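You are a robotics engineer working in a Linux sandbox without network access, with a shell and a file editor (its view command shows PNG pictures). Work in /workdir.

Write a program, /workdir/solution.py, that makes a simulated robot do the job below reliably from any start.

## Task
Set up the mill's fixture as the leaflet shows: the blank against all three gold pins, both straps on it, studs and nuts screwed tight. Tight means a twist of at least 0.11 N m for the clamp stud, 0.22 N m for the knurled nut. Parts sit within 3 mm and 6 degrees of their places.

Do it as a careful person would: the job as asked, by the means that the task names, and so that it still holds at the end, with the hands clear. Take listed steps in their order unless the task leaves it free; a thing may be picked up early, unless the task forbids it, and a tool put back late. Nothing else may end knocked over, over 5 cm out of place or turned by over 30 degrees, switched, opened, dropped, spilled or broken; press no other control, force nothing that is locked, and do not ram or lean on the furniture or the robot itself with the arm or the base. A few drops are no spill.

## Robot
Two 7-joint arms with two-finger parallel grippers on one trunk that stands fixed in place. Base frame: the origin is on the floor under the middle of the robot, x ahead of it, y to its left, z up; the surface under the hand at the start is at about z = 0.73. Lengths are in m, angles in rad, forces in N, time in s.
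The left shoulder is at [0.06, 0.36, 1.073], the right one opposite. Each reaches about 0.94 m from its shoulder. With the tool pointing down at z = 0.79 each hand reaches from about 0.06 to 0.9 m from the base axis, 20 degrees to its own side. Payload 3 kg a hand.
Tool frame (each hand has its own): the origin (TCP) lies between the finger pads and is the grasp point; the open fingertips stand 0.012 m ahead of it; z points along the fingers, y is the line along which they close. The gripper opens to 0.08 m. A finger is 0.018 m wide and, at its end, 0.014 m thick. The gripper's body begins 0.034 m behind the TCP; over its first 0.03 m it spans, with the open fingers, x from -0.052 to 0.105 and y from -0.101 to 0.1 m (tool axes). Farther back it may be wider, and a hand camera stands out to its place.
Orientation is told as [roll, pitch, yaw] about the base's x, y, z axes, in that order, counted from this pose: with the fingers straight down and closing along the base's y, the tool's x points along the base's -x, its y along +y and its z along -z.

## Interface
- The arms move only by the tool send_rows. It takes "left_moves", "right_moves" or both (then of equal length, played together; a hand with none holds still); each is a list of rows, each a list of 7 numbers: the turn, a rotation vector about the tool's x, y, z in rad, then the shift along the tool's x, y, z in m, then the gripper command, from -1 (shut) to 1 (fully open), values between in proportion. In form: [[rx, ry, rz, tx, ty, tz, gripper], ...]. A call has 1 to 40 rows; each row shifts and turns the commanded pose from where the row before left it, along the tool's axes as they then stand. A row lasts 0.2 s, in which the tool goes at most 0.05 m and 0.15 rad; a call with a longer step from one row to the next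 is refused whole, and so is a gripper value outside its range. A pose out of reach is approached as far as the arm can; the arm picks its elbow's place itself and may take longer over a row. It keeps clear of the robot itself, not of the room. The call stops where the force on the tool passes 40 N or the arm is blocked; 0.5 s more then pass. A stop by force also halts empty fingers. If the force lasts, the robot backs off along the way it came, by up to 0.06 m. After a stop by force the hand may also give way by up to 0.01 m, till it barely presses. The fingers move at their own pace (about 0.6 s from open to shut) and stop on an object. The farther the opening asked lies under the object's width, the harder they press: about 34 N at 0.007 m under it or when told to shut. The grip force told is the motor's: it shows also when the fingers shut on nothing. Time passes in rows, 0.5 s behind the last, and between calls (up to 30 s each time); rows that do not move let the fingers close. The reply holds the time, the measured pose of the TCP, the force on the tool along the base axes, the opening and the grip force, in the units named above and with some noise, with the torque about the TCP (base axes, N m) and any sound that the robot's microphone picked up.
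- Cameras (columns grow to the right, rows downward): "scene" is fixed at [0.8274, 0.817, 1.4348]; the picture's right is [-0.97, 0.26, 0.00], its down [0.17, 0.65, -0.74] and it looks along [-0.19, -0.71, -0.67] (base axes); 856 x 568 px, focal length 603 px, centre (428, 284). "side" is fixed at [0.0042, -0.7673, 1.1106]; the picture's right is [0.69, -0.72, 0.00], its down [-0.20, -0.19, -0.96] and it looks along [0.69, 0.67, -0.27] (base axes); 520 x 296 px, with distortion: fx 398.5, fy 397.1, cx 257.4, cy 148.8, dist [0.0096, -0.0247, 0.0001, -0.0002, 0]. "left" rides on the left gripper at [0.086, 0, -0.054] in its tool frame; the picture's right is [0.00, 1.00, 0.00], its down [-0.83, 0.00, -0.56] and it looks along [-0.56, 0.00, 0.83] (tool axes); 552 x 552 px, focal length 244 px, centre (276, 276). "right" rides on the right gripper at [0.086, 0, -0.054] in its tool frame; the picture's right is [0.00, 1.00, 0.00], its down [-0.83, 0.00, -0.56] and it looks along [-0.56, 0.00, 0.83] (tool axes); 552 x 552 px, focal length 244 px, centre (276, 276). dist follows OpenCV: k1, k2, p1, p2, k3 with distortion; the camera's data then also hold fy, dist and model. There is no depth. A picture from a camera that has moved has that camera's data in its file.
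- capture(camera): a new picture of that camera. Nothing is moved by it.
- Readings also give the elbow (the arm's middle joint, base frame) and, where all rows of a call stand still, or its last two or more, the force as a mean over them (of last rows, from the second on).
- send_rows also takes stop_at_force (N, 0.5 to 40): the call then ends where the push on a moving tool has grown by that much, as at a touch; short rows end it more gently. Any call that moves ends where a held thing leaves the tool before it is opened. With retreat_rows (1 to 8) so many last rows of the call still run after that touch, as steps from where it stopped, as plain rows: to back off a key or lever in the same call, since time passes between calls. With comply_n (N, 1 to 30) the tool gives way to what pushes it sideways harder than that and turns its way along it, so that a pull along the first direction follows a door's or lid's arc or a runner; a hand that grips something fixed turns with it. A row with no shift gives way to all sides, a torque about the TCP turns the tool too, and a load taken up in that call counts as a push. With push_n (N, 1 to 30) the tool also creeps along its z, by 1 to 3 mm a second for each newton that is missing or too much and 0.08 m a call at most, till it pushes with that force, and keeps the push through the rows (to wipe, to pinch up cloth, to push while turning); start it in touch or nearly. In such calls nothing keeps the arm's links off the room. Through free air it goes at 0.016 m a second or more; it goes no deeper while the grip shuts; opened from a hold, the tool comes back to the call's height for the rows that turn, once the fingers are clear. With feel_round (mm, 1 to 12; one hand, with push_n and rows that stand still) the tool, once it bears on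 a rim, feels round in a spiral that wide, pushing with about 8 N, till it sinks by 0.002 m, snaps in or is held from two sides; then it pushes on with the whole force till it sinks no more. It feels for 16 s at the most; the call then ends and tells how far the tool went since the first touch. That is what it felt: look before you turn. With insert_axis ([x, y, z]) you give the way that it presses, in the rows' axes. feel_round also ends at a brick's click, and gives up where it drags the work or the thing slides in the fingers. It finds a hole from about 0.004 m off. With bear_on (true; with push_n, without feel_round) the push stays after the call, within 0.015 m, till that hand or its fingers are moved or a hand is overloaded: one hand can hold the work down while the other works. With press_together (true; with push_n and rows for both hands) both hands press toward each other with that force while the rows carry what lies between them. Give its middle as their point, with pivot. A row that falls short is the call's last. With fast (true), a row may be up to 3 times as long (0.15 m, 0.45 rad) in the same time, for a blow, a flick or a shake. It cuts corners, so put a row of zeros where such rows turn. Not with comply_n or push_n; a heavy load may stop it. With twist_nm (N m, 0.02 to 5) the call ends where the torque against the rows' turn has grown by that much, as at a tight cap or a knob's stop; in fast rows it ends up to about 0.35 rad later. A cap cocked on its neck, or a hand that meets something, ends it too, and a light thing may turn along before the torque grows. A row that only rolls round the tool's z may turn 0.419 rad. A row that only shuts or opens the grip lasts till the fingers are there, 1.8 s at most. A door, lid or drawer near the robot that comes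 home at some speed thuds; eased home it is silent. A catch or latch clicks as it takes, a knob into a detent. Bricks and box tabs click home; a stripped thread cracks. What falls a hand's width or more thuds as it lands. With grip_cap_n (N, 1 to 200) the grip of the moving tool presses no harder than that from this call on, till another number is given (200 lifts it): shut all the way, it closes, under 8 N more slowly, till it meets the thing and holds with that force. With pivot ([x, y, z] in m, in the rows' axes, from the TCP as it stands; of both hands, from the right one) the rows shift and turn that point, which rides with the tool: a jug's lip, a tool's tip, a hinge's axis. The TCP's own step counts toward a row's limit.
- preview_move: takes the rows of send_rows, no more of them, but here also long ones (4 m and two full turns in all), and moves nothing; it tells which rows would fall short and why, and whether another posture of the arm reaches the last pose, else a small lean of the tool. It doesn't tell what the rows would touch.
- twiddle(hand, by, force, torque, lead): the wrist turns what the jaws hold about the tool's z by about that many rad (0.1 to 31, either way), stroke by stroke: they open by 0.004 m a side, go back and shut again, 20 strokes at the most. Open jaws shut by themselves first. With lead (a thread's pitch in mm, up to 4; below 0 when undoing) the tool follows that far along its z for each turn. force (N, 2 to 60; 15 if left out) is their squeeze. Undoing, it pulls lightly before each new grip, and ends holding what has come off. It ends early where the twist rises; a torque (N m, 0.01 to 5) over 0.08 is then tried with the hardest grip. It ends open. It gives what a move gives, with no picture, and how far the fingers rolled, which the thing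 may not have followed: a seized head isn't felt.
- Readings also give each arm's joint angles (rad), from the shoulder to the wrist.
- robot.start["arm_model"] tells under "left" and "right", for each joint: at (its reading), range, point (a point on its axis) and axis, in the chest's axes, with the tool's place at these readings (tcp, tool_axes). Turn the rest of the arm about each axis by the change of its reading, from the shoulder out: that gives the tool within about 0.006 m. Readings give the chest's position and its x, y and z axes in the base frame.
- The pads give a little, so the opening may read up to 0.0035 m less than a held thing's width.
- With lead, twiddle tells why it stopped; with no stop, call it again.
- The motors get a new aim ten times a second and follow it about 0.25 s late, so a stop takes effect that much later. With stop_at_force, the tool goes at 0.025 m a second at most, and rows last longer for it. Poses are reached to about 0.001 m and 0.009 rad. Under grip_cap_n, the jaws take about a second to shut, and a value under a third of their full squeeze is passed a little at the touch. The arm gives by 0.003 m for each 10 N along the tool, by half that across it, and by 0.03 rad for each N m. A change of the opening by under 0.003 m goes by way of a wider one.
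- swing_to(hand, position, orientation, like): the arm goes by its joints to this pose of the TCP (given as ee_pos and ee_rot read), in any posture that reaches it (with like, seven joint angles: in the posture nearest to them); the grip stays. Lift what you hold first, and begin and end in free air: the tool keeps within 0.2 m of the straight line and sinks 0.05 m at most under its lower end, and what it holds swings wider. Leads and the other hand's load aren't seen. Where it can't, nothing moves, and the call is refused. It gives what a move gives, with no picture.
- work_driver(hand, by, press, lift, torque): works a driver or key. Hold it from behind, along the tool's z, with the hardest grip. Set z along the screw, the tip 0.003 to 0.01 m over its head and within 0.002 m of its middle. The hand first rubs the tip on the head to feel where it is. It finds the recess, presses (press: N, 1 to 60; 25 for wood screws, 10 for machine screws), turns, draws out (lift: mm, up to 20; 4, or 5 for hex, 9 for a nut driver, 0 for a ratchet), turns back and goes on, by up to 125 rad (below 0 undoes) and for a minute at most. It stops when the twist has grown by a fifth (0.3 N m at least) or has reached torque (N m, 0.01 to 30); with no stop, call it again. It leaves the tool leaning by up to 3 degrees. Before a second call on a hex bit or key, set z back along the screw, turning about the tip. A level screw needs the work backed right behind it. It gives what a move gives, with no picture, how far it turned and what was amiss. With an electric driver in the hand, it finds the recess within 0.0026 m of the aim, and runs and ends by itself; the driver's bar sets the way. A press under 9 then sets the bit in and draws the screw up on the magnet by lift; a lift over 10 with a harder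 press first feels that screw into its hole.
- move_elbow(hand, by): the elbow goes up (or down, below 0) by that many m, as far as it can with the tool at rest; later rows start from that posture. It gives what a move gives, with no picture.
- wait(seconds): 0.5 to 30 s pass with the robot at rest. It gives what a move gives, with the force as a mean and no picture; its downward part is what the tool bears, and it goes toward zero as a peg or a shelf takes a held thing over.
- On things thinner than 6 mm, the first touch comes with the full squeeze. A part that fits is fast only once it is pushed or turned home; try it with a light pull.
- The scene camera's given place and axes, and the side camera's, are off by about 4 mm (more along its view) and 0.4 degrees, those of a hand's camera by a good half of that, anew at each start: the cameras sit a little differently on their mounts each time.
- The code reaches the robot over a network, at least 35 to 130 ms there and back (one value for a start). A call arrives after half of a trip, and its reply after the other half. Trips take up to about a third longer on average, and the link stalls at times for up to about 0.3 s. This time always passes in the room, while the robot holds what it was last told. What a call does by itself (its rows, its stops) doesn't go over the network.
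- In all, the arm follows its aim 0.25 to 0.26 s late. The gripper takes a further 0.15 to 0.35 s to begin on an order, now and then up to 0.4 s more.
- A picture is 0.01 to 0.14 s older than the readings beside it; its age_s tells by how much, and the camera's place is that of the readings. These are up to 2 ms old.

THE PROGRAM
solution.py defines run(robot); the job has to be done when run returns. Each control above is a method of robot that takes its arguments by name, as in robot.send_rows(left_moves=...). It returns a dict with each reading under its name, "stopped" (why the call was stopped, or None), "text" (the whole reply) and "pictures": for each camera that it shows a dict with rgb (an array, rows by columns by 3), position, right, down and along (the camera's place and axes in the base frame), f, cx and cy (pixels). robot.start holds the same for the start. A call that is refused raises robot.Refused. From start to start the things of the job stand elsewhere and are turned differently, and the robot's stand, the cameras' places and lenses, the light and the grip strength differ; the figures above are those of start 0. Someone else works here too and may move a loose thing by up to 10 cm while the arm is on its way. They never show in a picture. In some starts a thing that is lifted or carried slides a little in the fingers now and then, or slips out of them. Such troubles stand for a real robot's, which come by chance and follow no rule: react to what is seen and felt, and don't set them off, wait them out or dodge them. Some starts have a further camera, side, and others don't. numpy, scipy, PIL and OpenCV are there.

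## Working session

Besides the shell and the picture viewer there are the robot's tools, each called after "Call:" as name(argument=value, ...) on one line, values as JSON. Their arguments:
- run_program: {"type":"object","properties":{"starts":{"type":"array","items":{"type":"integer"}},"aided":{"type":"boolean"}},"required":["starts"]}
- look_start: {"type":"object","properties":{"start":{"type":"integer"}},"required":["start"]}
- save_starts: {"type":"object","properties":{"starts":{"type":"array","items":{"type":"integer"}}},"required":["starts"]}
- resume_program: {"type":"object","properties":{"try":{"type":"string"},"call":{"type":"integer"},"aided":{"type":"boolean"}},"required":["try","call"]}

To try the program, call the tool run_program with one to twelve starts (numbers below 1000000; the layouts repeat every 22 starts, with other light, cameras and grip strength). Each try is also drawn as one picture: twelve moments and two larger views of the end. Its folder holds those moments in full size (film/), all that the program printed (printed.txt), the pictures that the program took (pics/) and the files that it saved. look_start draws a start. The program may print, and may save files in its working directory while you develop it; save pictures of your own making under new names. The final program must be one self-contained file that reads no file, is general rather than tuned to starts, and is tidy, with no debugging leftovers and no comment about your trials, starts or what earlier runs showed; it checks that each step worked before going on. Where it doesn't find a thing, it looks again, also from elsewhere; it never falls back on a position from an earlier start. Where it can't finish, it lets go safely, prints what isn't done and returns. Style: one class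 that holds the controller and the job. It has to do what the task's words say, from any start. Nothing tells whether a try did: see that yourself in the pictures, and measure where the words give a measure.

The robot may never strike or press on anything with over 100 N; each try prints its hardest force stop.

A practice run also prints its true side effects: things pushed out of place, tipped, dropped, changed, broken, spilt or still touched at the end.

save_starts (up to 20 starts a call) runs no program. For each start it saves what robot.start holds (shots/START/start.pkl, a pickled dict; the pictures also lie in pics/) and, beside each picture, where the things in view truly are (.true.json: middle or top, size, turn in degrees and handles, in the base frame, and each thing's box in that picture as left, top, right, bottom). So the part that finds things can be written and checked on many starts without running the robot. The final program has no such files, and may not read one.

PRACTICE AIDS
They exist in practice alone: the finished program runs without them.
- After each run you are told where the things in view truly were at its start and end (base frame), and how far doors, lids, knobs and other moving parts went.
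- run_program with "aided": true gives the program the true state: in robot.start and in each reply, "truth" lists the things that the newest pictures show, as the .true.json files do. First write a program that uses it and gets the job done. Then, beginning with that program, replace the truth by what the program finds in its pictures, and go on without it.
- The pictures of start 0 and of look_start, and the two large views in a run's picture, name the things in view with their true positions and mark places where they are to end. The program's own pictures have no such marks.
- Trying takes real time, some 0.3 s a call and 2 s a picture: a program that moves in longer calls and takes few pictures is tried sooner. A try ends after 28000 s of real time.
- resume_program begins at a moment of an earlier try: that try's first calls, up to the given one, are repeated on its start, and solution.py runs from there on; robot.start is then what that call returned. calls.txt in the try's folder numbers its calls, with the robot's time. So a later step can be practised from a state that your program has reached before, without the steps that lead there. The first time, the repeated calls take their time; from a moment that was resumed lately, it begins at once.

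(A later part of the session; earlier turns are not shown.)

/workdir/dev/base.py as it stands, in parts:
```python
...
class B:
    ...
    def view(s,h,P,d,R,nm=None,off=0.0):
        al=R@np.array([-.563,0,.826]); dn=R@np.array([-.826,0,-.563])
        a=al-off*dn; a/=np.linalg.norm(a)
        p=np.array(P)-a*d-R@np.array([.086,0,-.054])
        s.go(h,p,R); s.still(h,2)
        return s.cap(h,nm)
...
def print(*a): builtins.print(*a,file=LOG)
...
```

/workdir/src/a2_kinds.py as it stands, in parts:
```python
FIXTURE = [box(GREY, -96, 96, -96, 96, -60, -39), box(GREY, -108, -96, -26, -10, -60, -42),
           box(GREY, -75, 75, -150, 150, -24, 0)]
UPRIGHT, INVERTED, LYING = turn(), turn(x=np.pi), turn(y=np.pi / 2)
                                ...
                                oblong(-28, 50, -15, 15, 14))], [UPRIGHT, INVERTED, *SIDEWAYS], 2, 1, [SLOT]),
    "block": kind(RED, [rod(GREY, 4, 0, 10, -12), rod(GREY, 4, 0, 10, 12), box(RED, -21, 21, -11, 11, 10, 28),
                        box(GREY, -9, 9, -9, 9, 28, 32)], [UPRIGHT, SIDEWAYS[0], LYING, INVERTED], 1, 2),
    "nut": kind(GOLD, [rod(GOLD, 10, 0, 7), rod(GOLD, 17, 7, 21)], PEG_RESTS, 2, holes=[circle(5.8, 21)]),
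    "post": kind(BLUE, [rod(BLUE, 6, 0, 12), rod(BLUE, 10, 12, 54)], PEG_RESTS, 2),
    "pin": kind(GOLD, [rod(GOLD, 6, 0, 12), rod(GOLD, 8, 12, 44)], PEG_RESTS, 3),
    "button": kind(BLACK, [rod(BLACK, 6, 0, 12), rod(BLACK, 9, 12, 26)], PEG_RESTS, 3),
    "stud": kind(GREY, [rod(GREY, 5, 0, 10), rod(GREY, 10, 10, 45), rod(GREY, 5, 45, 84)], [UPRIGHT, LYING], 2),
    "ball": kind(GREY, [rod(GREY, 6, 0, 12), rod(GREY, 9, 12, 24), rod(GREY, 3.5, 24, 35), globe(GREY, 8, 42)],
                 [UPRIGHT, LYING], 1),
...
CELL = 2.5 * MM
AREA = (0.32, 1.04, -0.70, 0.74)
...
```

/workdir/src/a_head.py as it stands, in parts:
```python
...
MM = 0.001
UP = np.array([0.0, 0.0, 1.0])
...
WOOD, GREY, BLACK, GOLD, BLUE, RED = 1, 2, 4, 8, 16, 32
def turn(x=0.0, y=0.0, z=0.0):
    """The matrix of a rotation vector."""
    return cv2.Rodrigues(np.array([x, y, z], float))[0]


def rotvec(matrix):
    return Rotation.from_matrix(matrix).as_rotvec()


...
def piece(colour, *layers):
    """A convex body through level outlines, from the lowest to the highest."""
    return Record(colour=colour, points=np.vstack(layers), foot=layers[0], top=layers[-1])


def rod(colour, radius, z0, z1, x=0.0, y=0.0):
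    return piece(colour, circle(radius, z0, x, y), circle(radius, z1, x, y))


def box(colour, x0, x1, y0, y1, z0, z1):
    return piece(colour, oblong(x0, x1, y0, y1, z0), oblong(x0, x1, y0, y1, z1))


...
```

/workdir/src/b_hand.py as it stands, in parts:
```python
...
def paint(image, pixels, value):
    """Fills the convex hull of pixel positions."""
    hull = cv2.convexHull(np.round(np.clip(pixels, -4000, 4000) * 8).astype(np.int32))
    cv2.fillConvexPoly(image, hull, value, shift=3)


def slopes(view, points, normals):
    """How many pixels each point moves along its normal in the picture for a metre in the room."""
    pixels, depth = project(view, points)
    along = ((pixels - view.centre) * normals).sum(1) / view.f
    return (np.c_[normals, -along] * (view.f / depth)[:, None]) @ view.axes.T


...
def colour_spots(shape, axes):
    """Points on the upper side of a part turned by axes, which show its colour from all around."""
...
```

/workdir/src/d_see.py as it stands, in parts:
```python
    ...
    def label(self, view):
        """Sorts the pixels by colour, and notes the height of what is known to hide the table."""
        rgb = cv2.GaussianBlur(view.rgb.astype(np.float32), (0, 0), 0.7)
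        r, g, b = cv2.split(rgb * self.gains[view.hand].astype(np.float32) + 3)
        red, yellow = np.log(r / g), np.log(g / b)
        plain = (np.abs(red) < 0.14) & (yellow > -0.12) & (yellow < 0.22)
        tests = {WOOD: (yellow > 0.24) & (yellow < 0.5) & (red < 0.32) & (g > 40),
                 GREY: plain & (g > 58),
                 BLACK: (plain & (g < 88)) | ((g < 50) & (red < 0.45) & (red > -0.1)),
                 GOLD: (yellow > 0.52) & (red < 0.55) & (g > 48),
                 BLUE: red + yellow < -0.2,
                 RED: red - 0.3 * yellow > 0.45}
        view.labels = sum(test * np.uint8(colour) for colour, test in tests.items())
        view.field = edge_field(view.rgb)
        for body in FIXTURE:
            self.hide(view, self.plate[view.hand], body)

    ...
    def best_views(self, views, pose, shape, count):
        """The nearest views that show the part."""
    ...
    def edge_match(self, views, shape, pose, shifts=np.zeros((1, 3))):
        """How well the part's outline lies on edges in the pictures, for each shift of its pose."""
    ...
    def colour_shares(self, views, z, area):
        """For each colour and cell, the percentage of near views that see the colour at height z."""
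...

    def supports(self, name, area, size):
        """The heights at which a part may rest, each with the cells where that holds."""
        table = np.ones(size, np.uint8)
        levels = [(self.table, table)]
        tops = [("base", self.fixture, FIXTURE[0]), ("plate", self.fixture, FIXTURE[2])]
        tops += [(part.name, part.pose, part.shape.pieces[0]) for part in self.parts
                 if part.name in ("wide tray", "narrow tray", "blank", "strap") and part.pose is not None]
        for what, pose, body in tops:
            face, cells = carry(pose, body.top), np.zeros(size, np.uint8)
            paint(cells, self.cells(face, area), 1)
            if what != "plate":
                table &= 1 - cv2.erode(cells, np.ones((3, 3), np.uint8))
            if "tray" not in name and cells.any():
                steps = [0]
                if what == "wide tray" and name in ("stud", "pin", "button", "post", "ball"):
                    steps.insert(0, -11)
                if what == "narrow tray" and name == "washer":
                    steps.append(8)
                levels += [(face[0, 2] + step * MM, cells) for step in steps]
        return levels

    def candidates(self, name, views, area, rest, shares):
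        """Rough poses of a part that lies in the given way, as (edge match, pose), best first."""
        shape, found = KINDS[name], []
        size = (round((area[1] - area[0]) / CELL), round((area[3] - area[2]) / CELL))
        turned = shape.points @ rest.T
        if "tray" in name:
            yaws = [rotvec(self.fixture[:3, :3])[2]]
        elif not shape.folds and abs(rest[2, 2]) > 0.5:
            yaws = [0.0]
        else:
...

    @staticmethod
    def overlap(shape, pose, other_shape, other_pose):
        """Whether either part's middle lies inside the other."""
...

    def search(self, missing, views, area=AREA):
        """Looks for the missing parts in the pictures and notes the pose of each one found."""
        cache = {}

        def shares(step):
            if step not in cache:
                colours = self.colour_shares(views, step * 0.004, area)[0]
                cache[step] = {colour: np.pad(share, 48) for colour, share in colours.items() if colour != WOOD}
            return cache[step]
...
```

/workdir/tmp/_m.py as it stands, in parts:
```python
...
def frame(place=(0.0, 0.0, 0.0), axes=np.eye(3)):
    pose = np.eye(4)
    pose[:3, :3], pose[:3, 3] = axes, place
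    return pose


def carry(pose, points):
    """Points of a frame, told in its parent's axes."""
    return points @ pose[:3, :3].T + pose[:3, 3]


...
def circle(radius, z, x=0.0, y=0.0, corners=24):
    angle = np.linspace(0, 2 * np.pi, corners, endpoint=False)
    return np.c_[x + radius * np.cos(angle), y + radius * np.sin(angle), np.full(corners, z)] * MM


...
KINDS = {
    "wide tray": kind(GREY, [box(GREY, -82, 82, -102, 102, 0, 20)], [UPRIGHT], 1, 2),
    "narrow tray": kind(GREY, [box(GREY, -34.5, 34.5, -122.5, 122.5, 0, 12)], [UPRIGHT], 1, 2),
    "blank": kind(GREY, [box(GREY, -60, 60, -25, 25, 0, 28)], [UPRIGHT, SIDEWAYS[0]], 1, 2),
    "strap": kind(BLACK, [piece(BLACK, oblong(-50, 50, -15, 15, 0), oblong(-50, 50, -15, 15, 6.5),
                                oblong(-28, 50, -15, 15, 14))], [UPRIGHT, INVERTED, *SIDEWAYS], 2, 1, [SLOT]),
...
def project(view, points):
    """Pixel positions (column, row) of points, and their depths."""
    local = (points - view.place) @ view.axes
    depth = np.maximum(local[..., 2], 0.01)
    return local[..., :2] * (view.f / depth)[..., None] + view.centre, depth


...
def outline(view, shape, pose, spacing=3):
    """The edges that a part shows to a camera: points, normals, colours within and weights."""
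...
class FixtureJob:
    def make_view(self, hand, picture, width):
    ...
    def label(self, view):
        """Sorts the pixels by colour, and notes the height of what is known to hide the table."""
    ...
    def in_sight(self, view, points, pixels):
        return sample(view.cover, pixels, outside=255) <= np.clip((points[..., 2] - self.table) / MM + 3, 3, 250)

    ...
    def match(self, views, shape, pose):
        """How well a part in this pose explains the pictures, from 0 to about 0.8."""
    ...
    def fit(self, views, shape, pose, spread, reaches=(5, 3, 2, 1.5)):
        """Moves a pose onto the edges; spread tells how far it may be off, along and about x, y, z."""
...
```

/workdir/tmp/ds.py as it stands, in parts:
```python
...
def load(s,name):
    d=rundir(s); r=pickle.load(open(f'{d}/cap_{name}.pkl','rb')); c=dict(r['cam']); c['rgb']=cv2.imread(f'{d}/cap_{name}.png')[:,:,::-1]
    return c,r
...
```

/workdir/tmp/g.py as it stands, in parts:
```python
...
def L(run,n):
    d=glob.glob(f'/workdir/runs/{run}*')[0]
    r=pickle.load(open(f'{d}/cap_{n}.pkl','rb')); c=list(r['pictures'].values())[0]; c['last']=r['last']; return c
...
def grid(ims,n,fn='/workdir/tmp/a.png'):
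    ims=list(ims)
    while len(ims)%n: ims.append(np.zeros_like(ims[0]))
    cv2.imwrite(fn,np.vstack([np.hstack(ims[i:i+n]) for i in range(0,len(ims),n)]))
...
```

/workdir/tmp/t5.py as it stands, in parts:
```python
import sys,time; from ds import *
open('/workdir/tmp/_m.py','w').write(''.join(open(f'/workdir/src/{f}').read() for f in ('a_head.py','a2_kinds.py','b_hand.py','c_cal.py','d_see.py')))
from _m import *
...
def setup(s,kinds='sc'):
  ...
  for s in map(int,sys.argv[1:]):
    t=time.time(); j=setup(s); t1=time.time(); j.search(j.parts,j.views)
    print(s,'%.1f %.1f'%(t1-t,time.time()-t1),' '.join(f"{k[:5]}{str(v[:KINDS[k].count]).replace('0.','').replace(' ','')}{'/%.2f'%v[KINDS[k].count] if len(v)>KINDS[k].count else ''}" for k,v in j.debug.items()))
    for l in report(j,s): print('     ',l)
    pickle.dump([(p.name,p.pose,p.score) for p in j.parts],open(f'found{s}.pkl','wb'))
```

View /workdir/tmp/a.png

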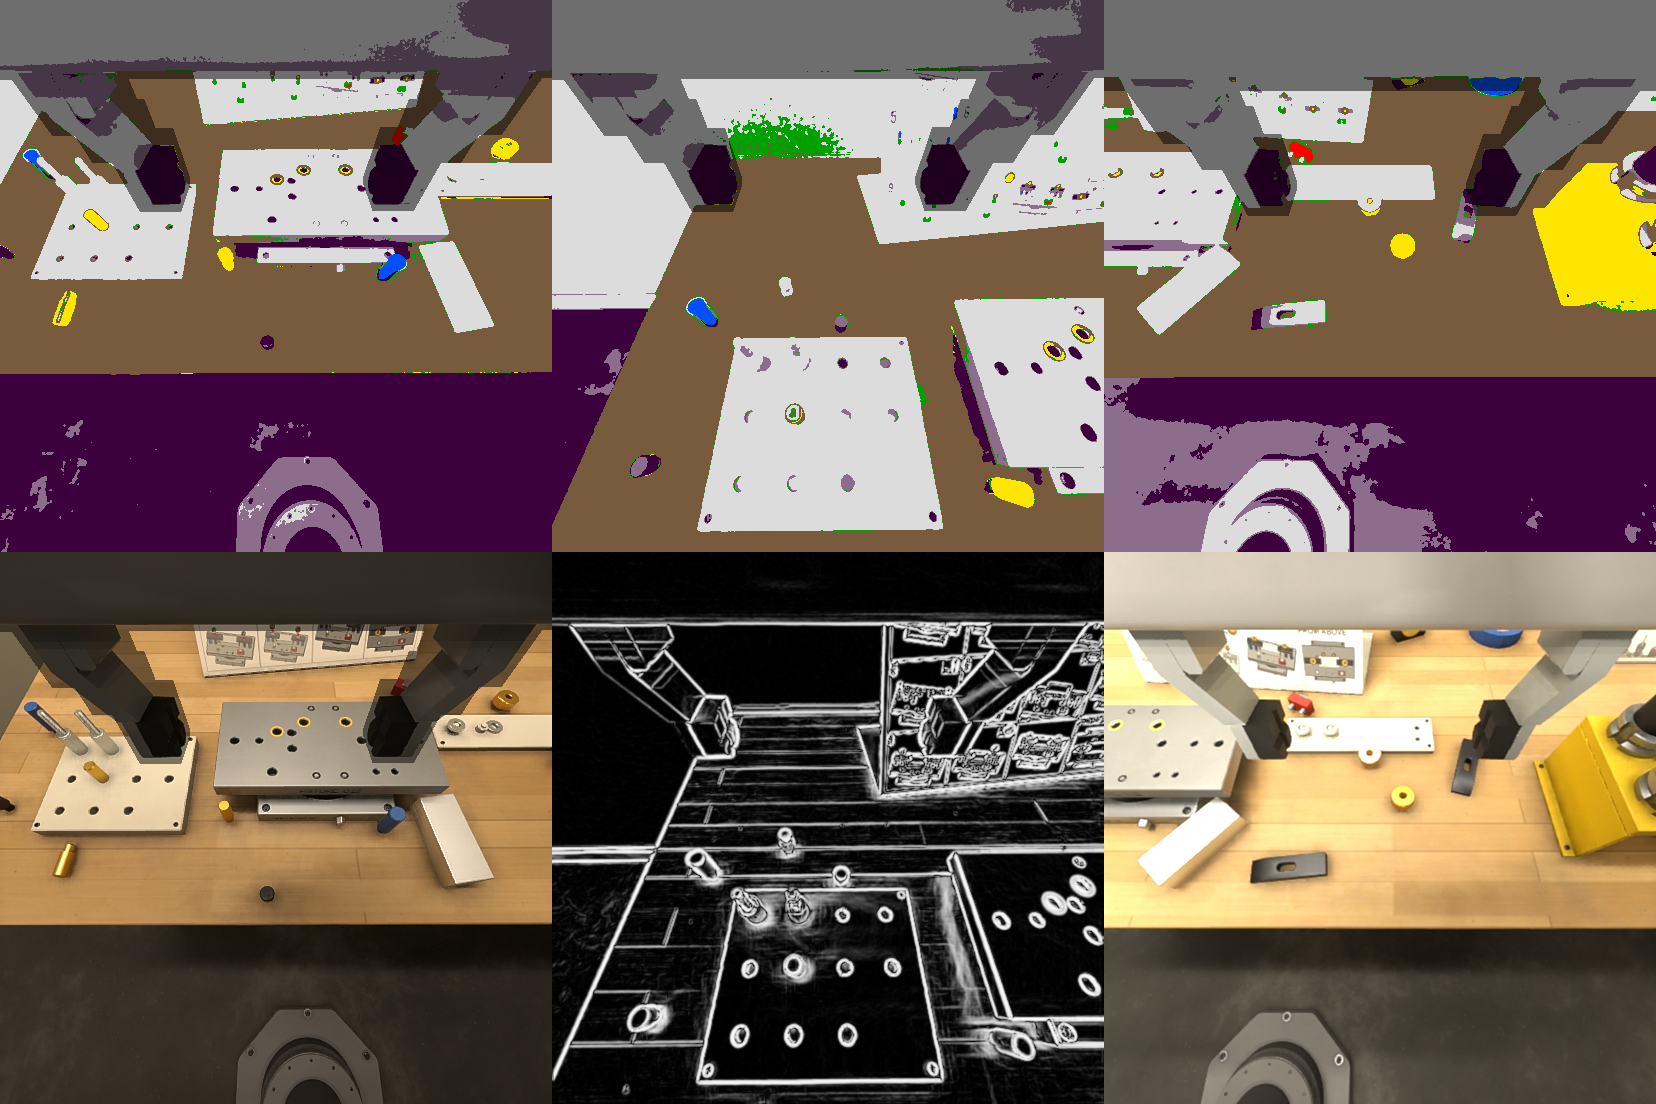

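View /workdir/tmp/b.png

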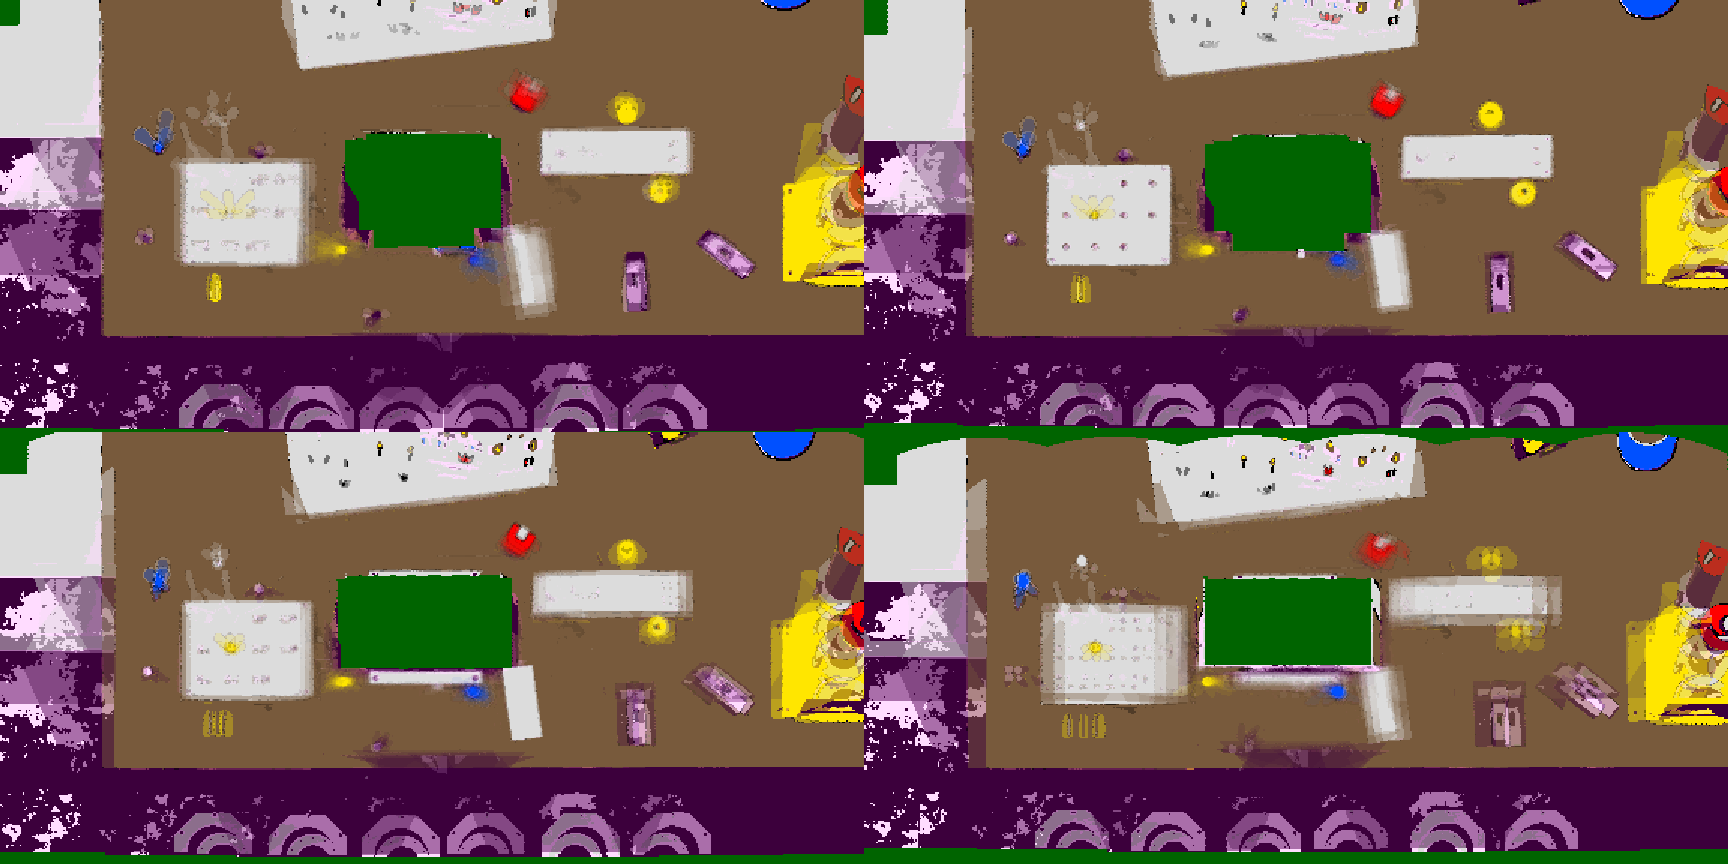

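```bash
cd /workdir/tmp; export OMP_NUM_THREADS=1 OPENBLAS_NUM_THREADS=1; cat > t7.py <<'E'
from t5 import *
import g
def draw(v,shape,pose,r=45,k=6,col=(0,255,0),more=()):
    u0=project(v,carry(pose,shape.middle))[0]
    im=cv2.getRectSubPix(v.rgb,(2*r,2*r),tuple(map(float,u0)))[:,:,::-1]
    im=cv2.resize(im,None,fx=k,fy=k,interpolation=cv2.INTER_CUBIC)
    for sh,po,co in [(shape,pose,col),*more]:
        pts,n,c,w=outline(v,sh,po,2); px=project(v,pts)[0]; vis=j.in_sight(v,pts[None],px[None])[0]
        for q,ww,ok in zip((px-(u0-(r-.5))+.5)*k-.5,w,vis):
            if ok: cv2.circle(im,(int(q[0]*16),int(q[1]*16)),20,co if ww>.5 else (255,0,255),-1,cv2.LINE_AA,4)
    return im[::-1,::-1]
j=setup(9)
if __name__=='__main__':
  ims=[]
  for n,k,P in (('balla','ball',(.72,.042,.73)),('studa','stud',(.632,.352,.74)),('pina','pin',(.617,.469,.73)),('posta','post',(.446,.401,.73)),('btna','button',(.463,.316,.73)),('nutb','nut',(.6939,-.3631,.742))):
    c=g.L('007',n); h='right' if k=='nut' else 'left'; v=j.make_view(h,c,.08); j.label(v)
    pose=j.fit([v],KINDS[k],frame(P),(.003,.003,.0003,1e-4,1e-4,1e-4)); print(k,(pose[:3,3]-P)*1000,j.match([v],KINDS[k],pose))
    r=90 if k=='stud' else 60 if k in('post','nut','ball','pin') else 45
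    ims.append(cv2.resize(draw(v,KINDS[k],pose,r,540//(2*r)+1),(550,550)))
  g.grid(ims,3)
E
python t7.py
```

```text
ball [-0.6 -0.7  0. ] 0.47994422821265903
stud [0.8 0.1 0. ] 0.6376950536777866
pin [-1.1  0.5 -0.1] 0.6821770859193443
post [-0.8 -0.1 -0.1] 0.7888924151295658
button [-0.4  0.3  0. ] 0.0
nut [-0.5  1.4  0. ] 0.6980196889750382
```

View /workdir/tmp/a.png

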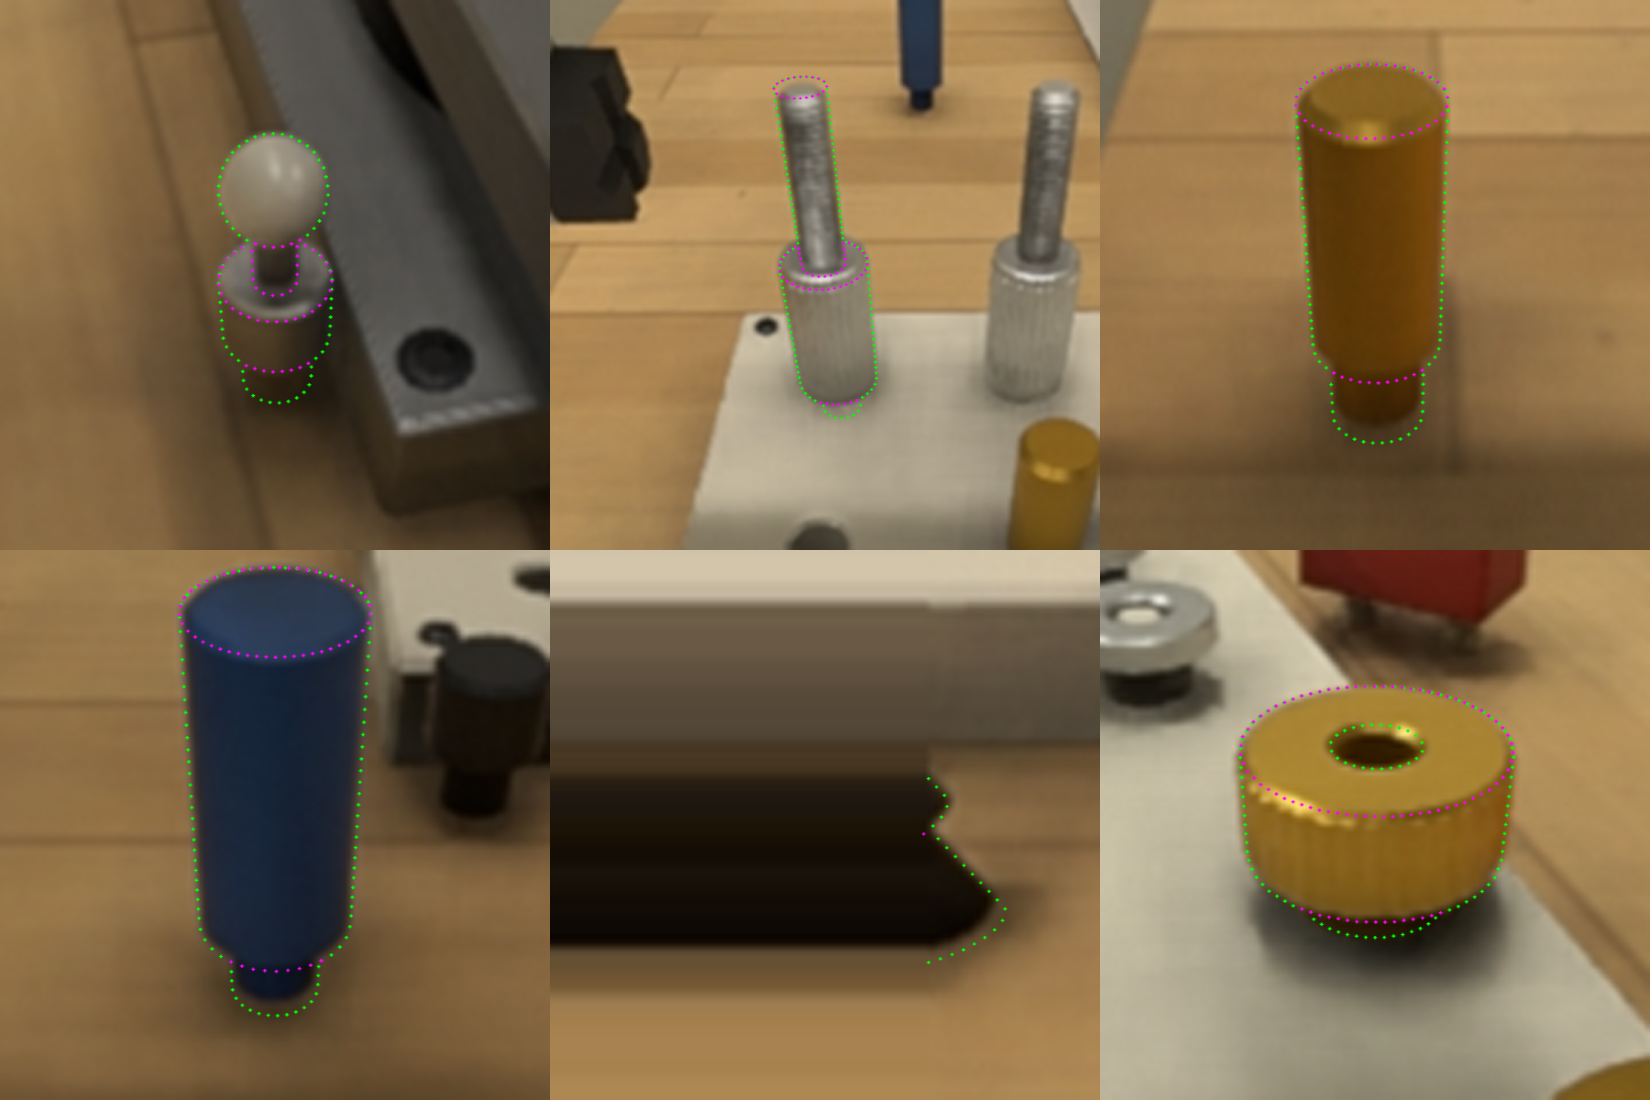

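```bash
cd /workdir/src; python - <<'E'
import re
def sub(f,a,b):
    t=open(f).read(); assert t.count(a)==1,(f,a,t.count(a)); open(f,'w').write(t.replace(a,b))
sub('a_head.py','''def box(colour''','''def spigot(colour, radius, length, x=0.0):
    return piece(colour, circle(0.7 * radius, 0, x), circle(radius, 2.5, x), circle(radius, length, x))


def box(colour''')
t=open('a2_kinds.py').read()
t=t.replace('rod(BLUE, 6, 0, 12)','spigot(BLUE, 6, 12)').replace('rod(GOLD, 6, 0, 12)','spigot(GOLD, 6, 12)').replace('rod(BLACK, 6, 0, 12)','spigot(BLACK, 6, 12)')
t=t.replace('rod(GREY, 6, 0, 12)','spigot(0, 6, 12)').replace('rod(GREY, 3.5, 24, 35)','rod(0, 3.5, 24, 35)').replace('rod(GREY, 4, 0, 10, -12), rod(GREY, 4, 0, 10, 12)','spigot(0, 4, 10, -12), spigot(0, 4, 10, 12)')
t=t.replace('rod(GREY, 5, 0, 10)','spigot(0, 5, 10)').replace('rod(GREY, 5, 45, 84)','piece(GREY, circle(5, 45), circle(5, 82.5), circle(3.5, 84))')
open('a2_kinds.py','w').write(t)
t=open('d_see.py').read()
a=t.index('        plain = '); b=t.index('        view.labels = sum')
t=t[:a]+'''        plain = (np.abs(red) < 0.14) & (yellow > -0.12) & (yellow < 0.22)
        glare = view.rgb[..., 1] > 235
        tests = {WOOD: (yellow > 0.27) & (yellow < 0.5) & (red < 0.32) & (g > 40),
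                 GREY: (plain & (g > 58)) | glare,
                 BLACK: (plain & (g < 115)) | ((g < 50) & (red < 0.45) & (red > -0.1)),
                 GOLD: ((yellow > 0.52) & (red < 0.55) & (g > 48)) | (glare & (yellow > 0.03)),
                 BLUE: red + yellow < -0.2,
                 RED: red - 0.3 * yellow > 0.45}
'''+t[b:]
a=t.index('    def supports'); b=t.index('    @staticmethod\n    def overlap')
t=t[:a]+'''    def footprints(self, margin):
        """The cells under the fixture and the known parts, widened by a margin."""
        cells = np.zeros(GRID, np.uint8)
        for pose, body in self.bodies():
            paint(cells, self.cells(carry(pose, body.points), AREA), 1)
        return cv2.dilate(cells, disc(margin / CELL))

    def bodies(self, without=None):
        return [(self.fixture, body) for body in FIXTURE] + [
            (part.pose, body) for part in self.parts if part.pose is not None and part is not without
            for body in part.shape.pieces]

    def map_table(self, views):
        """Notes the table's extent, and the cells on it that no picture shows as bare wood."""
        shares, seen = self.colour_shares(views, self.table, AREA)
        wood = cv2.morphologyEx((shares[WOOD] > 40).astype(np.uint8), cv2.MORPH_OPEN, disc(3))
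        _, patches, sizes, _ = cv2.connectedComponentsWithStats(wood)
        self.bench = np.zeros(GRID, np.uint8)
        paint(self.bench, np.argwhere(patches == 1 + sizes[1:, 4].argmax())[:, ::-1], 1)
        self.covered = (shares[WOOD] < 15).astype(np.uint8)

    def map_clutter(self, views):
        """Bounds the height of everything unknown by where wood can be seen behind it."""
        unknown = self.covered & self.bench & (1 - self.footprints(0.012))
        unknown = cv2.morphologyEx(unknown, cv2.MORPH_OPEN, disc(2))
        self.clutter = np.zeros(GRID, np.float32)
        for z in self.table + np.arange(0.02, 0.27, 0.02):
            self.clutter[unknown > 0] = z
            unknown &= cv2.morphologyEx((self.colour_shares(views, z, AREA)[0][WOOD] == 0).astype(np.uint8),
                                        cv2.MORPH_CLOSE, disc(3))

    def supports(self, name, rest, thorough):
        """The heights at which a part may rest, each with the cells where that holds."""
        table = self.bench.copy()
        if "tray" in name:
            return [(self.table, table)]
        bulky = cv2.morphologyEx((self.covered | 1 - self.bench) & (1 - self.footprints(0.01)),
                                 cv2.MORPH_OPEN, disc(0.05 / CELL))
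        table &= 1 - bulky
        levels = [(self.table, table)]
        tops = [("base", self.fixture, FIXTURE[0]), ("plate", self.fixture, FIXTURE[2])]
        tops += [(part.name, part.pose, part.shape.pieces[0]) for part in self.parts
                 if part.name in ("wide tray", "narrow tray", "blank", "strap") and part.pose is not None]
        for what, pose, body in tops:
            face, cells = carry(pose, body.top), np.zeros(GRID, np.uint8)
            paint(cells, self.cells(face, AREA), 1)
            if what != "plate":
                table &= 1 - cv2.erode(cells, disc(1))
            usual = "tray" in what and name not in ("blank", "strap") and (
                rest is UPRIGHT or KINDS[name].colour != GREY)
            steps = [0] if thorough or usual else []
            if what == "wide tray" and rest is UPRIGHT and name in ("stud", "pin", "button", "post", "ball"):
                steps.append(-10 if name == "stud" else -12)
            if what == "narrow tray" and name == "washer":
                steps.append(8)
            levels += [(face[0, 2] + step * MM, cells) for step in steps]
        return levels

    def candidates(self, name, views, area, rest, shares, thorough):
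        """Rough poses of a part that lies in the given way, as (edge match, pose), best first."""
        shape, found, near = KINDS[name], [], {}
        (j0, i0), (j1, i1) = np.round(self.cells(np.reshape(area, (2, 2)).T, AREA)).astype(int)
        turned = shape.points @ rest.T
        if "tray" in name:
            yaws = [rotvec(self.fixture[:3, :3])[2]]
        elif not shape.folds and abs(rest[2, 2]) > 0.5:
            yaws = [0.0]
        else:
            span = np.pi if shape.folds == 2 and (abs(rest[2, 2]) > 0.5 or name == "blank") else 2 * np.pi
            yaws = np.arange(0, span, min(0.35, 0.011 / np.ptp(turned, axis=0)[:2].max()))
        for z, cells in self.supports(name, rest, thorough):
            offset = -(rest @ shape.middle) * [1, 1, 0] + UP * (z - turned[:, 2].min())
            spots = offset + colour_spots(shape, rest)
            maps = [shares(round(spot[2] / 0.004))[shape.colour] for spot in spots]
            nearby = cv2.dilate(maps[0], np.ones((2 * int(np.hypot(*spots[0, :2]) / CELL) + 3,) * 2, np.uint8))
            rows, columns = np.nonzero(cells[i0:i1, j0:j1] & (nearby[48:-48, 48:-48] > 30))
            starts = (rows + 48) * nearby.shape[1] + columns + 48
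            for yaw in yaws:
                axes = turn(z=yaw)
                steps = np.round(spots @ axes.T / CELL).astype(int) @ [nearby.shape[1], 1, 0]
                share = np.mean([image.take(starts + step) for image, step in zip(maps, steps)], axis=0)
                i, j, share = rows[share > 60], columns[share > 60], share[share > 60]
                places = axes @ offset + np.c_[area[0] + i * CELL, area[2] + j * CELL, 0 * i]
                tiles = i // 24 * 1000 + j // 24
                for tile in np.unique(tiles):
                    group = np.flatnonzero(tiles == tile)
                    pose = frame(places[group].mean(0), axes @ rest)
                    if not near.get(tile):
                        near[tile] = self.best_views(views, pose, shape, 3)
                    if near[tile]:
                        scores = self.edge_match(near[tile], shape, pose, places[group] - pose[:3, 3])
                        scores *= np.minimum(share[group] / 80, 1)
                        for _ in range(2):
                            best = places[group[scores.argmax()]]
                            found.append((scores.max(), frame(best, axes @ rest)))
                            scores[np.linalg.norm(places[group] - best, axis=1) < 0.012] = 0
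        return sorted((hit for hit in found if hit[0] > 0.15), key=lambda hit: -hit[0])

'''+t[b:]
t=t.replace('def search(self, missing, views, area=AREA):','def search(self, missing, views, area=AREA, thorough=False):').replace('area, rest, shares):\n                    again','area, rest, shares, thorough):\n                    again')
open('d_see.py','w').write(t)
sub('a2_kinds.py','LIKELY','GRID = (288, 576)\nLIKELY')
sub('b_hand.py','def slopes','''def disc(radius):
    return cv2.getStructuringElement(cv2.MORPH_ELLIPSE, (2 * round(radius) + 1,) * 2)


def slopes''')
sub('/workdir/tmp/t5.py','j.search(j.parts,j.views)','j.map_table(j.views); j.search(j.parts,j.views); j.map_clutter(j.views)')
sub('/workdir/tmp/t5.py',"open(f'found{s}.pkl','wb'))","open(f'found{s}.pkl','wb')); pickle.dump((j.bench,j.covered,j.clutter),open(f'maps{s}.pkl','wb'))")
E
cd /workdir/tmp; export OMP_NUM_THREADS=1 OPENBLAS_NUM_THREADS=1; python -m cProfile -s cumtime t5.py 0 | head -44
```

```text
0 0.9 15.1 wide [73] narro[88]/0.38 blank[73]/0.31 strap[83,81]/0.36 block[65]/0.28 nut[82,72] post[81,72] pin[81,73,64]/0.42 butto[84,79,75]/0.35 stud[61,58] ball[49] washe[58,55]/0.47
      pin e[-0.  -0.2 -3. ] tilt 0/0 dyaw 0 s0.81
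      washer e[ 0.7 -0.   2.6] tilt 0/0 dyaw 0 s0.58
         8102282 function calls (8087555 primitive calls) in 16.284 seconds

   Ordered by: cumulative time

   ncalls  tottime  percall  cumtime  percall filename:lineno(function)
    379/1    0.003    0.000   16.285   16.285 {built-in method builtins.exec}
        1    0.000    0.000   16.285   16.285 t5.py:1(<module>)
        1    0.004    0.004   14.475   14.475 _m.py:625(search)
       14    0.230    0.016   11.463    0.819 _m.py:576(candidates)
     3646    0.906    0.000    9.646    0.003 _m.py:434(edge_match)
    13361    1.307    0.000    7.510    0.001 _m.py:235(outline)
    55577    2.020    0.000    3.547    0.000 _m.py:217(trace)
      101    0.001    0.000    2.833    0.028 _m.py:475(fit_resting)
      303    0.055    0.000    2.481    0.008 _m.py:458(fit)
   116217    1.905    0.000    1.905    0.000 _m.py:142(project)
    73489    1.179    0.000    1.675    0.000 _index_tricks_impl.py:344(__getitem__)
       36    0.433    0.012    1.588    0.044 _m.py:497(colour_shares)
     1728    0.022    0.000    1.140    0.001 _m.py:488(level_image)
     1728    1.052    0.001    1.052    0.001 {warpPerspective}
      776    0.001    0.000    1.024    0.001 _m.py:629(shares)
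       56    0.002    0.000    0.980    0.017 __init__.py:1(<module>)
        1    0.002    0.002    0.868    0.868 t5.py:8(setup)
    27807    0.304    0.000    0.751    0.000 _m.py:420(in_sight)
   307020    0.681    0.000    0.681    0.000 {method 'reduce' of 'numpy.ufunc' objects}
       24    0.131    0.005    0.619    0.026 _m.py:394(label)
    44170    0.043    0.000    0.602    0.000 _m.py:155(sample)
    10957    0.008    0.000    0.539    0.000 einsumfunc.py:1057(einsum)
        1    0.002    0.002    0.534    0.534 _m.py:539(map_clutter)
     2476    0.216    0.000    0.530    0.000 _m.py:189(find_edges)
    10957    0.530    0.000    0.530    0.000 {built-in method numpy._core._multiarray_umath.c_einsum}
      582    0.038    0.000    0.490    0.001 _m.py:423(best_views)
   144597    0.105    0.000    0.458    0.000 fromnumeric.py:51(_wrapfunc)
    44170    0.456    0.000    0.456    0.000 {remap}
    70579    0.209    0.000    0.431    0.000 shape_base.py:220(vstack)
       24    0.093    0.004    0.391    0.016 _m.py:208(edge_field)
   147241    0.073    0.000    0.387    0.000 {method 'sum' of 'numpy.ndarray' objects}
    472/2    0.002    0.000    0.352    0.176 <frozen importlib._bootstrap>:1349(_find_and_load)
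    471/2    0.001    0.000    0.352    0.176 <frozen importlib._bootstrap>:1304(_find_and_load_unlocked)
    450/2    0.001    0.000    0.352    0.176 <frozen importlib._bootstrap>:911(_load_unlocked)
    365/2    0.001    0.000    0.352    0.176 <frozen importlib._bootstrap_external>:1017(exec_module)
   1109/6    0.001    0.000    0.352    0.059 <frozen importlib._bootstrap>:480(_call_with_frames_removed)
```

```bash
cd /workdir/tmp; export OMP_NUM_THREADS=1 OPENBLAS_NUM_THREADS=1; (python t5.py 1 2 3 4 5 6 7 8 9 10 > o1.txt 2>&1 &  python t5.py 11 12 13 14 15 16 17 18 19 20 21 > o2.txt 2>&1; wait); cat o1.txt o2.txt
```

```text
1 0.7 17.4 wide [77]/0.35 narro[86]/0.43 blank[71]/0.28 strap[8,78]/0.35 block[63] nut[85,75] post[82,8] pin[77,76,73]/0.26 butto[79,79,71]/0.36 stud[58,58] ball[43]/0.25 washe[75,65]/0.58
      button e[-0.1 -0.3 -2.6] tilt 0/0 dyaw 0 s0.79
2 0.7 22.0 wide [7]/0.34 narro[78]/0.34 blank[7]/0.39 strap[82,79]/0.27 block[73] nut[82,74] post[81,74] pin[83,74,74]/0.28 butto[82,79,74]/0.27 stud[58,54]/0.36 ball[36]/0.28 washe[63,63]/0.51
3 0.6 12.9 wide [73] narro[9]/0.50 blank[7]/0.37 strap[84,84]/0.46 block[64] nut[85,82] post[81,78] pin[85,84,71]/0.32 butto[79,66,63]/0.36 stud[62,6]/0.31 ball[61]/0.27 washe[71,67]/0.55
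4 0.6 15.7 wide [71]/0.27 narro[78]/0.47 blank[72]/0.33 strap[84,83]/0.29 block[69] nut[75,74]/0.34 post[74,72] pin[84,84,7]/0.33 butto[8,78,68] stud[63,62]/0.28 ball[36]/0.26 washe[61,61]/0.49
      button e[ 0.2  1.  -3.2] tilt 0/0 dyaw 0 s0.68
5 0.6 17.2 wide [71]/0.31 narro[83]/0.36 blank[73]/0.26 strap[8,77] block[69] nut[78,39]/0.27 post[84,75] pin[77,72,68]/0.30 butto[84,83,82]/0.33 stud[61,61]/0.32 ball[46]/0.39 washe[66,66]/0.52
      block e[ 1.3 -0.1  0.6] tilt 0/4 dyaw -0 s0.69
6 0.7 11.7 wide [79]/0.46 narro[8]/0.47 blank[81]/0.42 strap[85,83]/0.37 block[69] nut[7,62] post[87,75] pin[81,78,69] butto[81,79,67] stud[59,56] ball[62] washe[49,47]/0.38
7 0.6 18.4 wide [74]/0.36 narro[89]/0.39 blank[73]/0.39 strap[8,79]/0.38 block[57] nut[81,7]/0.27 post[77,71] pin[83,82,72]/0.35 butto[81,74,63]/0.38 stud[57,55]/0.38 ball[6]/0.27 washe[67,62]/0.51
8 0.7 13.0 wide [78] narro[83]/0.34 blank[81]/0.32 strap[84,74]/0.45 block[48] nut[82,73] post[85,66] pin[82,8,66]/0.28 butto[78,76,67]/0.28 stud[58,56] ball[52]/0.28 washe[6,54]/0.44
9 0.6 15.8 wide [79]/0.31 narro[8]/0.46 blank[78]/0.29 strap[79,76]/0.34 block[72] nut[79,75] post[84,79] pin[79,75,75]/0.29 butto[85,82,74] stud[6,59] ball[53]/0.26 washe[69,67]/0.56
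10 0.6 11.8 wide [79]/0.36 narro[89]/0.40 blank[8]/0.33 strap[81,78]/0.34 block[77] nut[76,73]/0.25 post[86,84] pin[83,83,73]/0.35 butto[84,84,73]/0.26 stud[57,55]/0.27 ball[59] washe[61,59]/0.49
11 0.6 14.5 wide [75]/0.40 narro[9]/0.46 blank[77]/0.30 strap[8,8]/0.25 block[71] nut[85,77] post[81,8] pin[82,78,77]/0.27 butto[84,77,73] stud[62,61]/0.26 ball[59] washe[7,66]/0.52
12 0.7 14.4 wide [77]/0.28 narro[87]/0.50 blank[7]/0.26 strap[82,81]/0.37 block[64] nut[72,69] post[81,67]/0.39 pin[85,84,74] butto[82,8,75] stud[6,56] ball[6] washe[57,55]/0.50
      pin e[-0.  -0.2 -2.5] tilt 0/0 dyaw 0 s0.74
13 0.6 15.5 wide [72] narro[85]/0.25 blank[69]/0.30 strap[82,8]/0.31 block[57] nut[77,69] post[84,82] pin[85,83,69]/0.26 butto[79,78,78]/0.28 stud[6,55]/0.35 ball[56] washe[56,54]/0.43
      pin e[-0.3 -0.1 -2.7] tilt 0/0 dyaw 0 s0.69
14 0.6 16.2 wide [69]/0.30 narro[86]/0.26 blank[8]/0.32 strap[84,83]/0.26 block[64] nut[74,63] post[82,76] pin[85,84,75]/0.34 butto[87,82,72]/0.27 stud[6,58] ball[54] washe[7,63]/0.50
15 0.6 12.8 wide [73]/0.35 narro[83]/0.48 blank[73]/0.27 strap[81,72]/0.32 block[65] nut[79,73]/0.30 post[8,7]/0.40 pin[84,82,77]/0.35 butto[8,72,71]/0.28 stud[6,58] ball[57] washe[7,66]/0.52
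16 0.7 19.5 wide [77]/0.34 narro[85]/0.40 blank[7]/0.30 strap[83,81]/0.35 block[7] nut[81,79] post[81,69]/0.36 pin[78,74,71]/0.33 butto[83,79,75]/0.30 stud[59,59]/0.30 ball[55]/0.26 washe[71,68]/0.57
17 0.6 14.9 wide [78]/0.30 narro[85]/0.50 blank[78]/0.37 strap[8,78]/0.34 block[7] nut[78,76] post[82,77] pin[71,68,68]/0.35 butto[79,78,72]/0.35 stud[64,58]/0.34 ball[56]/0.39 washe[71,68]/0.54
18 0.6 15.7 wide [75]/0.34 narro[9]/0.46 blank[76] strap[81,8]/0.31 block[71] nut[77,75] post[78,78] pin[76,69,69]/0.30 butto[83,81,8]/0.44 stud[57,57]/0.38 ball[49]/0.37 washe[67,67]/0.52
19 0.8 13.0 wide [79]/0.28 narro[89]/0.44 blank[75]/0.29 strap[8,75]/0.26 block[62] nut[83,78] post[79,69]/0.36 pin[81,71,69]/0.30 butto[77,71,69]/0.44 stud[59,59]/0.38 ball[55]/0.32 washe[69,67]/0.53
      strap e[ 0.  -0.2 -0.7] tilt 5/0 dyaw -0 s0.80
20 0.6 9.8 wide [83] narro[74] blank[77]/0.38 strap[85,8] block[66] nut[76,73] post[86,85] pin[84,83,74]/0.30 butto[79,78,73]/0.27 stud[62,59]/0.28 ball[58] washe[67,62]/0.43
21 0.6 16.7 wide [73]/0.34 narro[9]/0.30 blank[81]/0.48 strap[84,82]/0.36 block[73] nut[76,74] post[85,77] pin[85,78,77]/0.31 butto[82,81,8]/0.31 stud[6,58] ball[49]/0.29 washe[68,56]/0.52
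      button e[-0.8  0.9 -2.8] tilt 0/0 dyaw 0 s0.82
```

```bash
cd /workdir/tmp; export OMP_NUM_THREADS=1 OPENBLAS_NUM_THREADS=1; cat > t8.py <<'E'
import t7,g
from t5 import *
ims=[]
def show(s,name,idx=0,extra=False):
    j=t7.j=setup(s,'scp'); F=pickle.load(open(f'found{s}.pkl','rb'))
    for p,(n,po,sc) in zip(j.parts,F): p.pose=po
    p=[p for p in j.parts if p.name==name][idx]
    if extra:
        q=Record(name=name,shape=p.shape,pose=None); j.parts.append(q); j.map_table(j.views); j.search([q],j.views); p=q; print(p.pose[:3,3]-j.fixture[:3,3],p.score)
    for v in j.best_views(j.views,p.pose,p.shape,3):
        ims.append(t7.draw(v,p.shape,p.pose,34,4))
    print(s,name,np.degrees(np.arccos(p.pose[2,2])),p.pose[:3,3]*1000)
show(2,'ball');show(4,'ball');show(5,'nut',1);show(6,'nut',1);show(14,'nut',1);show(21,'washer',1);show(1,'washer',0,True);show(12,'washer',0,True);show(8,'block');show(1,'ball')
g.grid(ims,6)
ims=[]
for s in range(22):
    b,c,h=pickle.load(open(f'maps{s}.pkl','rb'))
    im=np.dstack([b*60,b*60+c*b*80,b*60]).astype(np.uint8)
    col=cv2.applyColorMap(((h-.73).clip(0)/.26*255).astype(np.uint8),cv2.COLORMAP_JET); im[h>0]=col[h>0]
    for n,po,sc in pickle.load(open(f'found{s}.pkl','rb')):
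        if 'tray' not in n: paint(im,FixtureJob.cells(None,carry(po,KINDS[n].points),AREA),(255,255,255))
    im=cv2.resize(im[::-1,::-1],None,fx=.72,fy=.72,interpolation=cv2.INTER_AREA); cv2.putText(im,str(s),(5,195),0,.7,(255,255,255)); ims.append(im)
g.grid(ims,4,'b.png')
E
python t8.py
```

```text
2 ball 89.99994148292109 [639.8 502.  737.9]
4 ball 90.00000271313223 [731.5 358.8 738.4]
5 nut 1.2074182697257333e-06 [ 727.5 -321.   729.8]
6 nut 14.21095847301986 [ 734.9 -304.1  732.6]
14 nut 8.667800025451792e-05 [ 671.4 -333.   730.9]
21 washer 24.952135677757294 [ 734.2 -154.   745.8]
[ 0.1 -0.2 -0. ] 0.5833883094227401
1 washer 0.008381165317433657 [ 680.8 -344.4  743.2]
[ 0.1 -0.2 -0. ] 0.5403083602104691
12 washer 2.2588727439225506e-06 [ 783.7 -193.6  742.7]
8 block 89.99950468942757 [ 842.3 -275.8  741.4]
1 ball 2.8200390387117484e-05 [580.  376.2 729.2]
```

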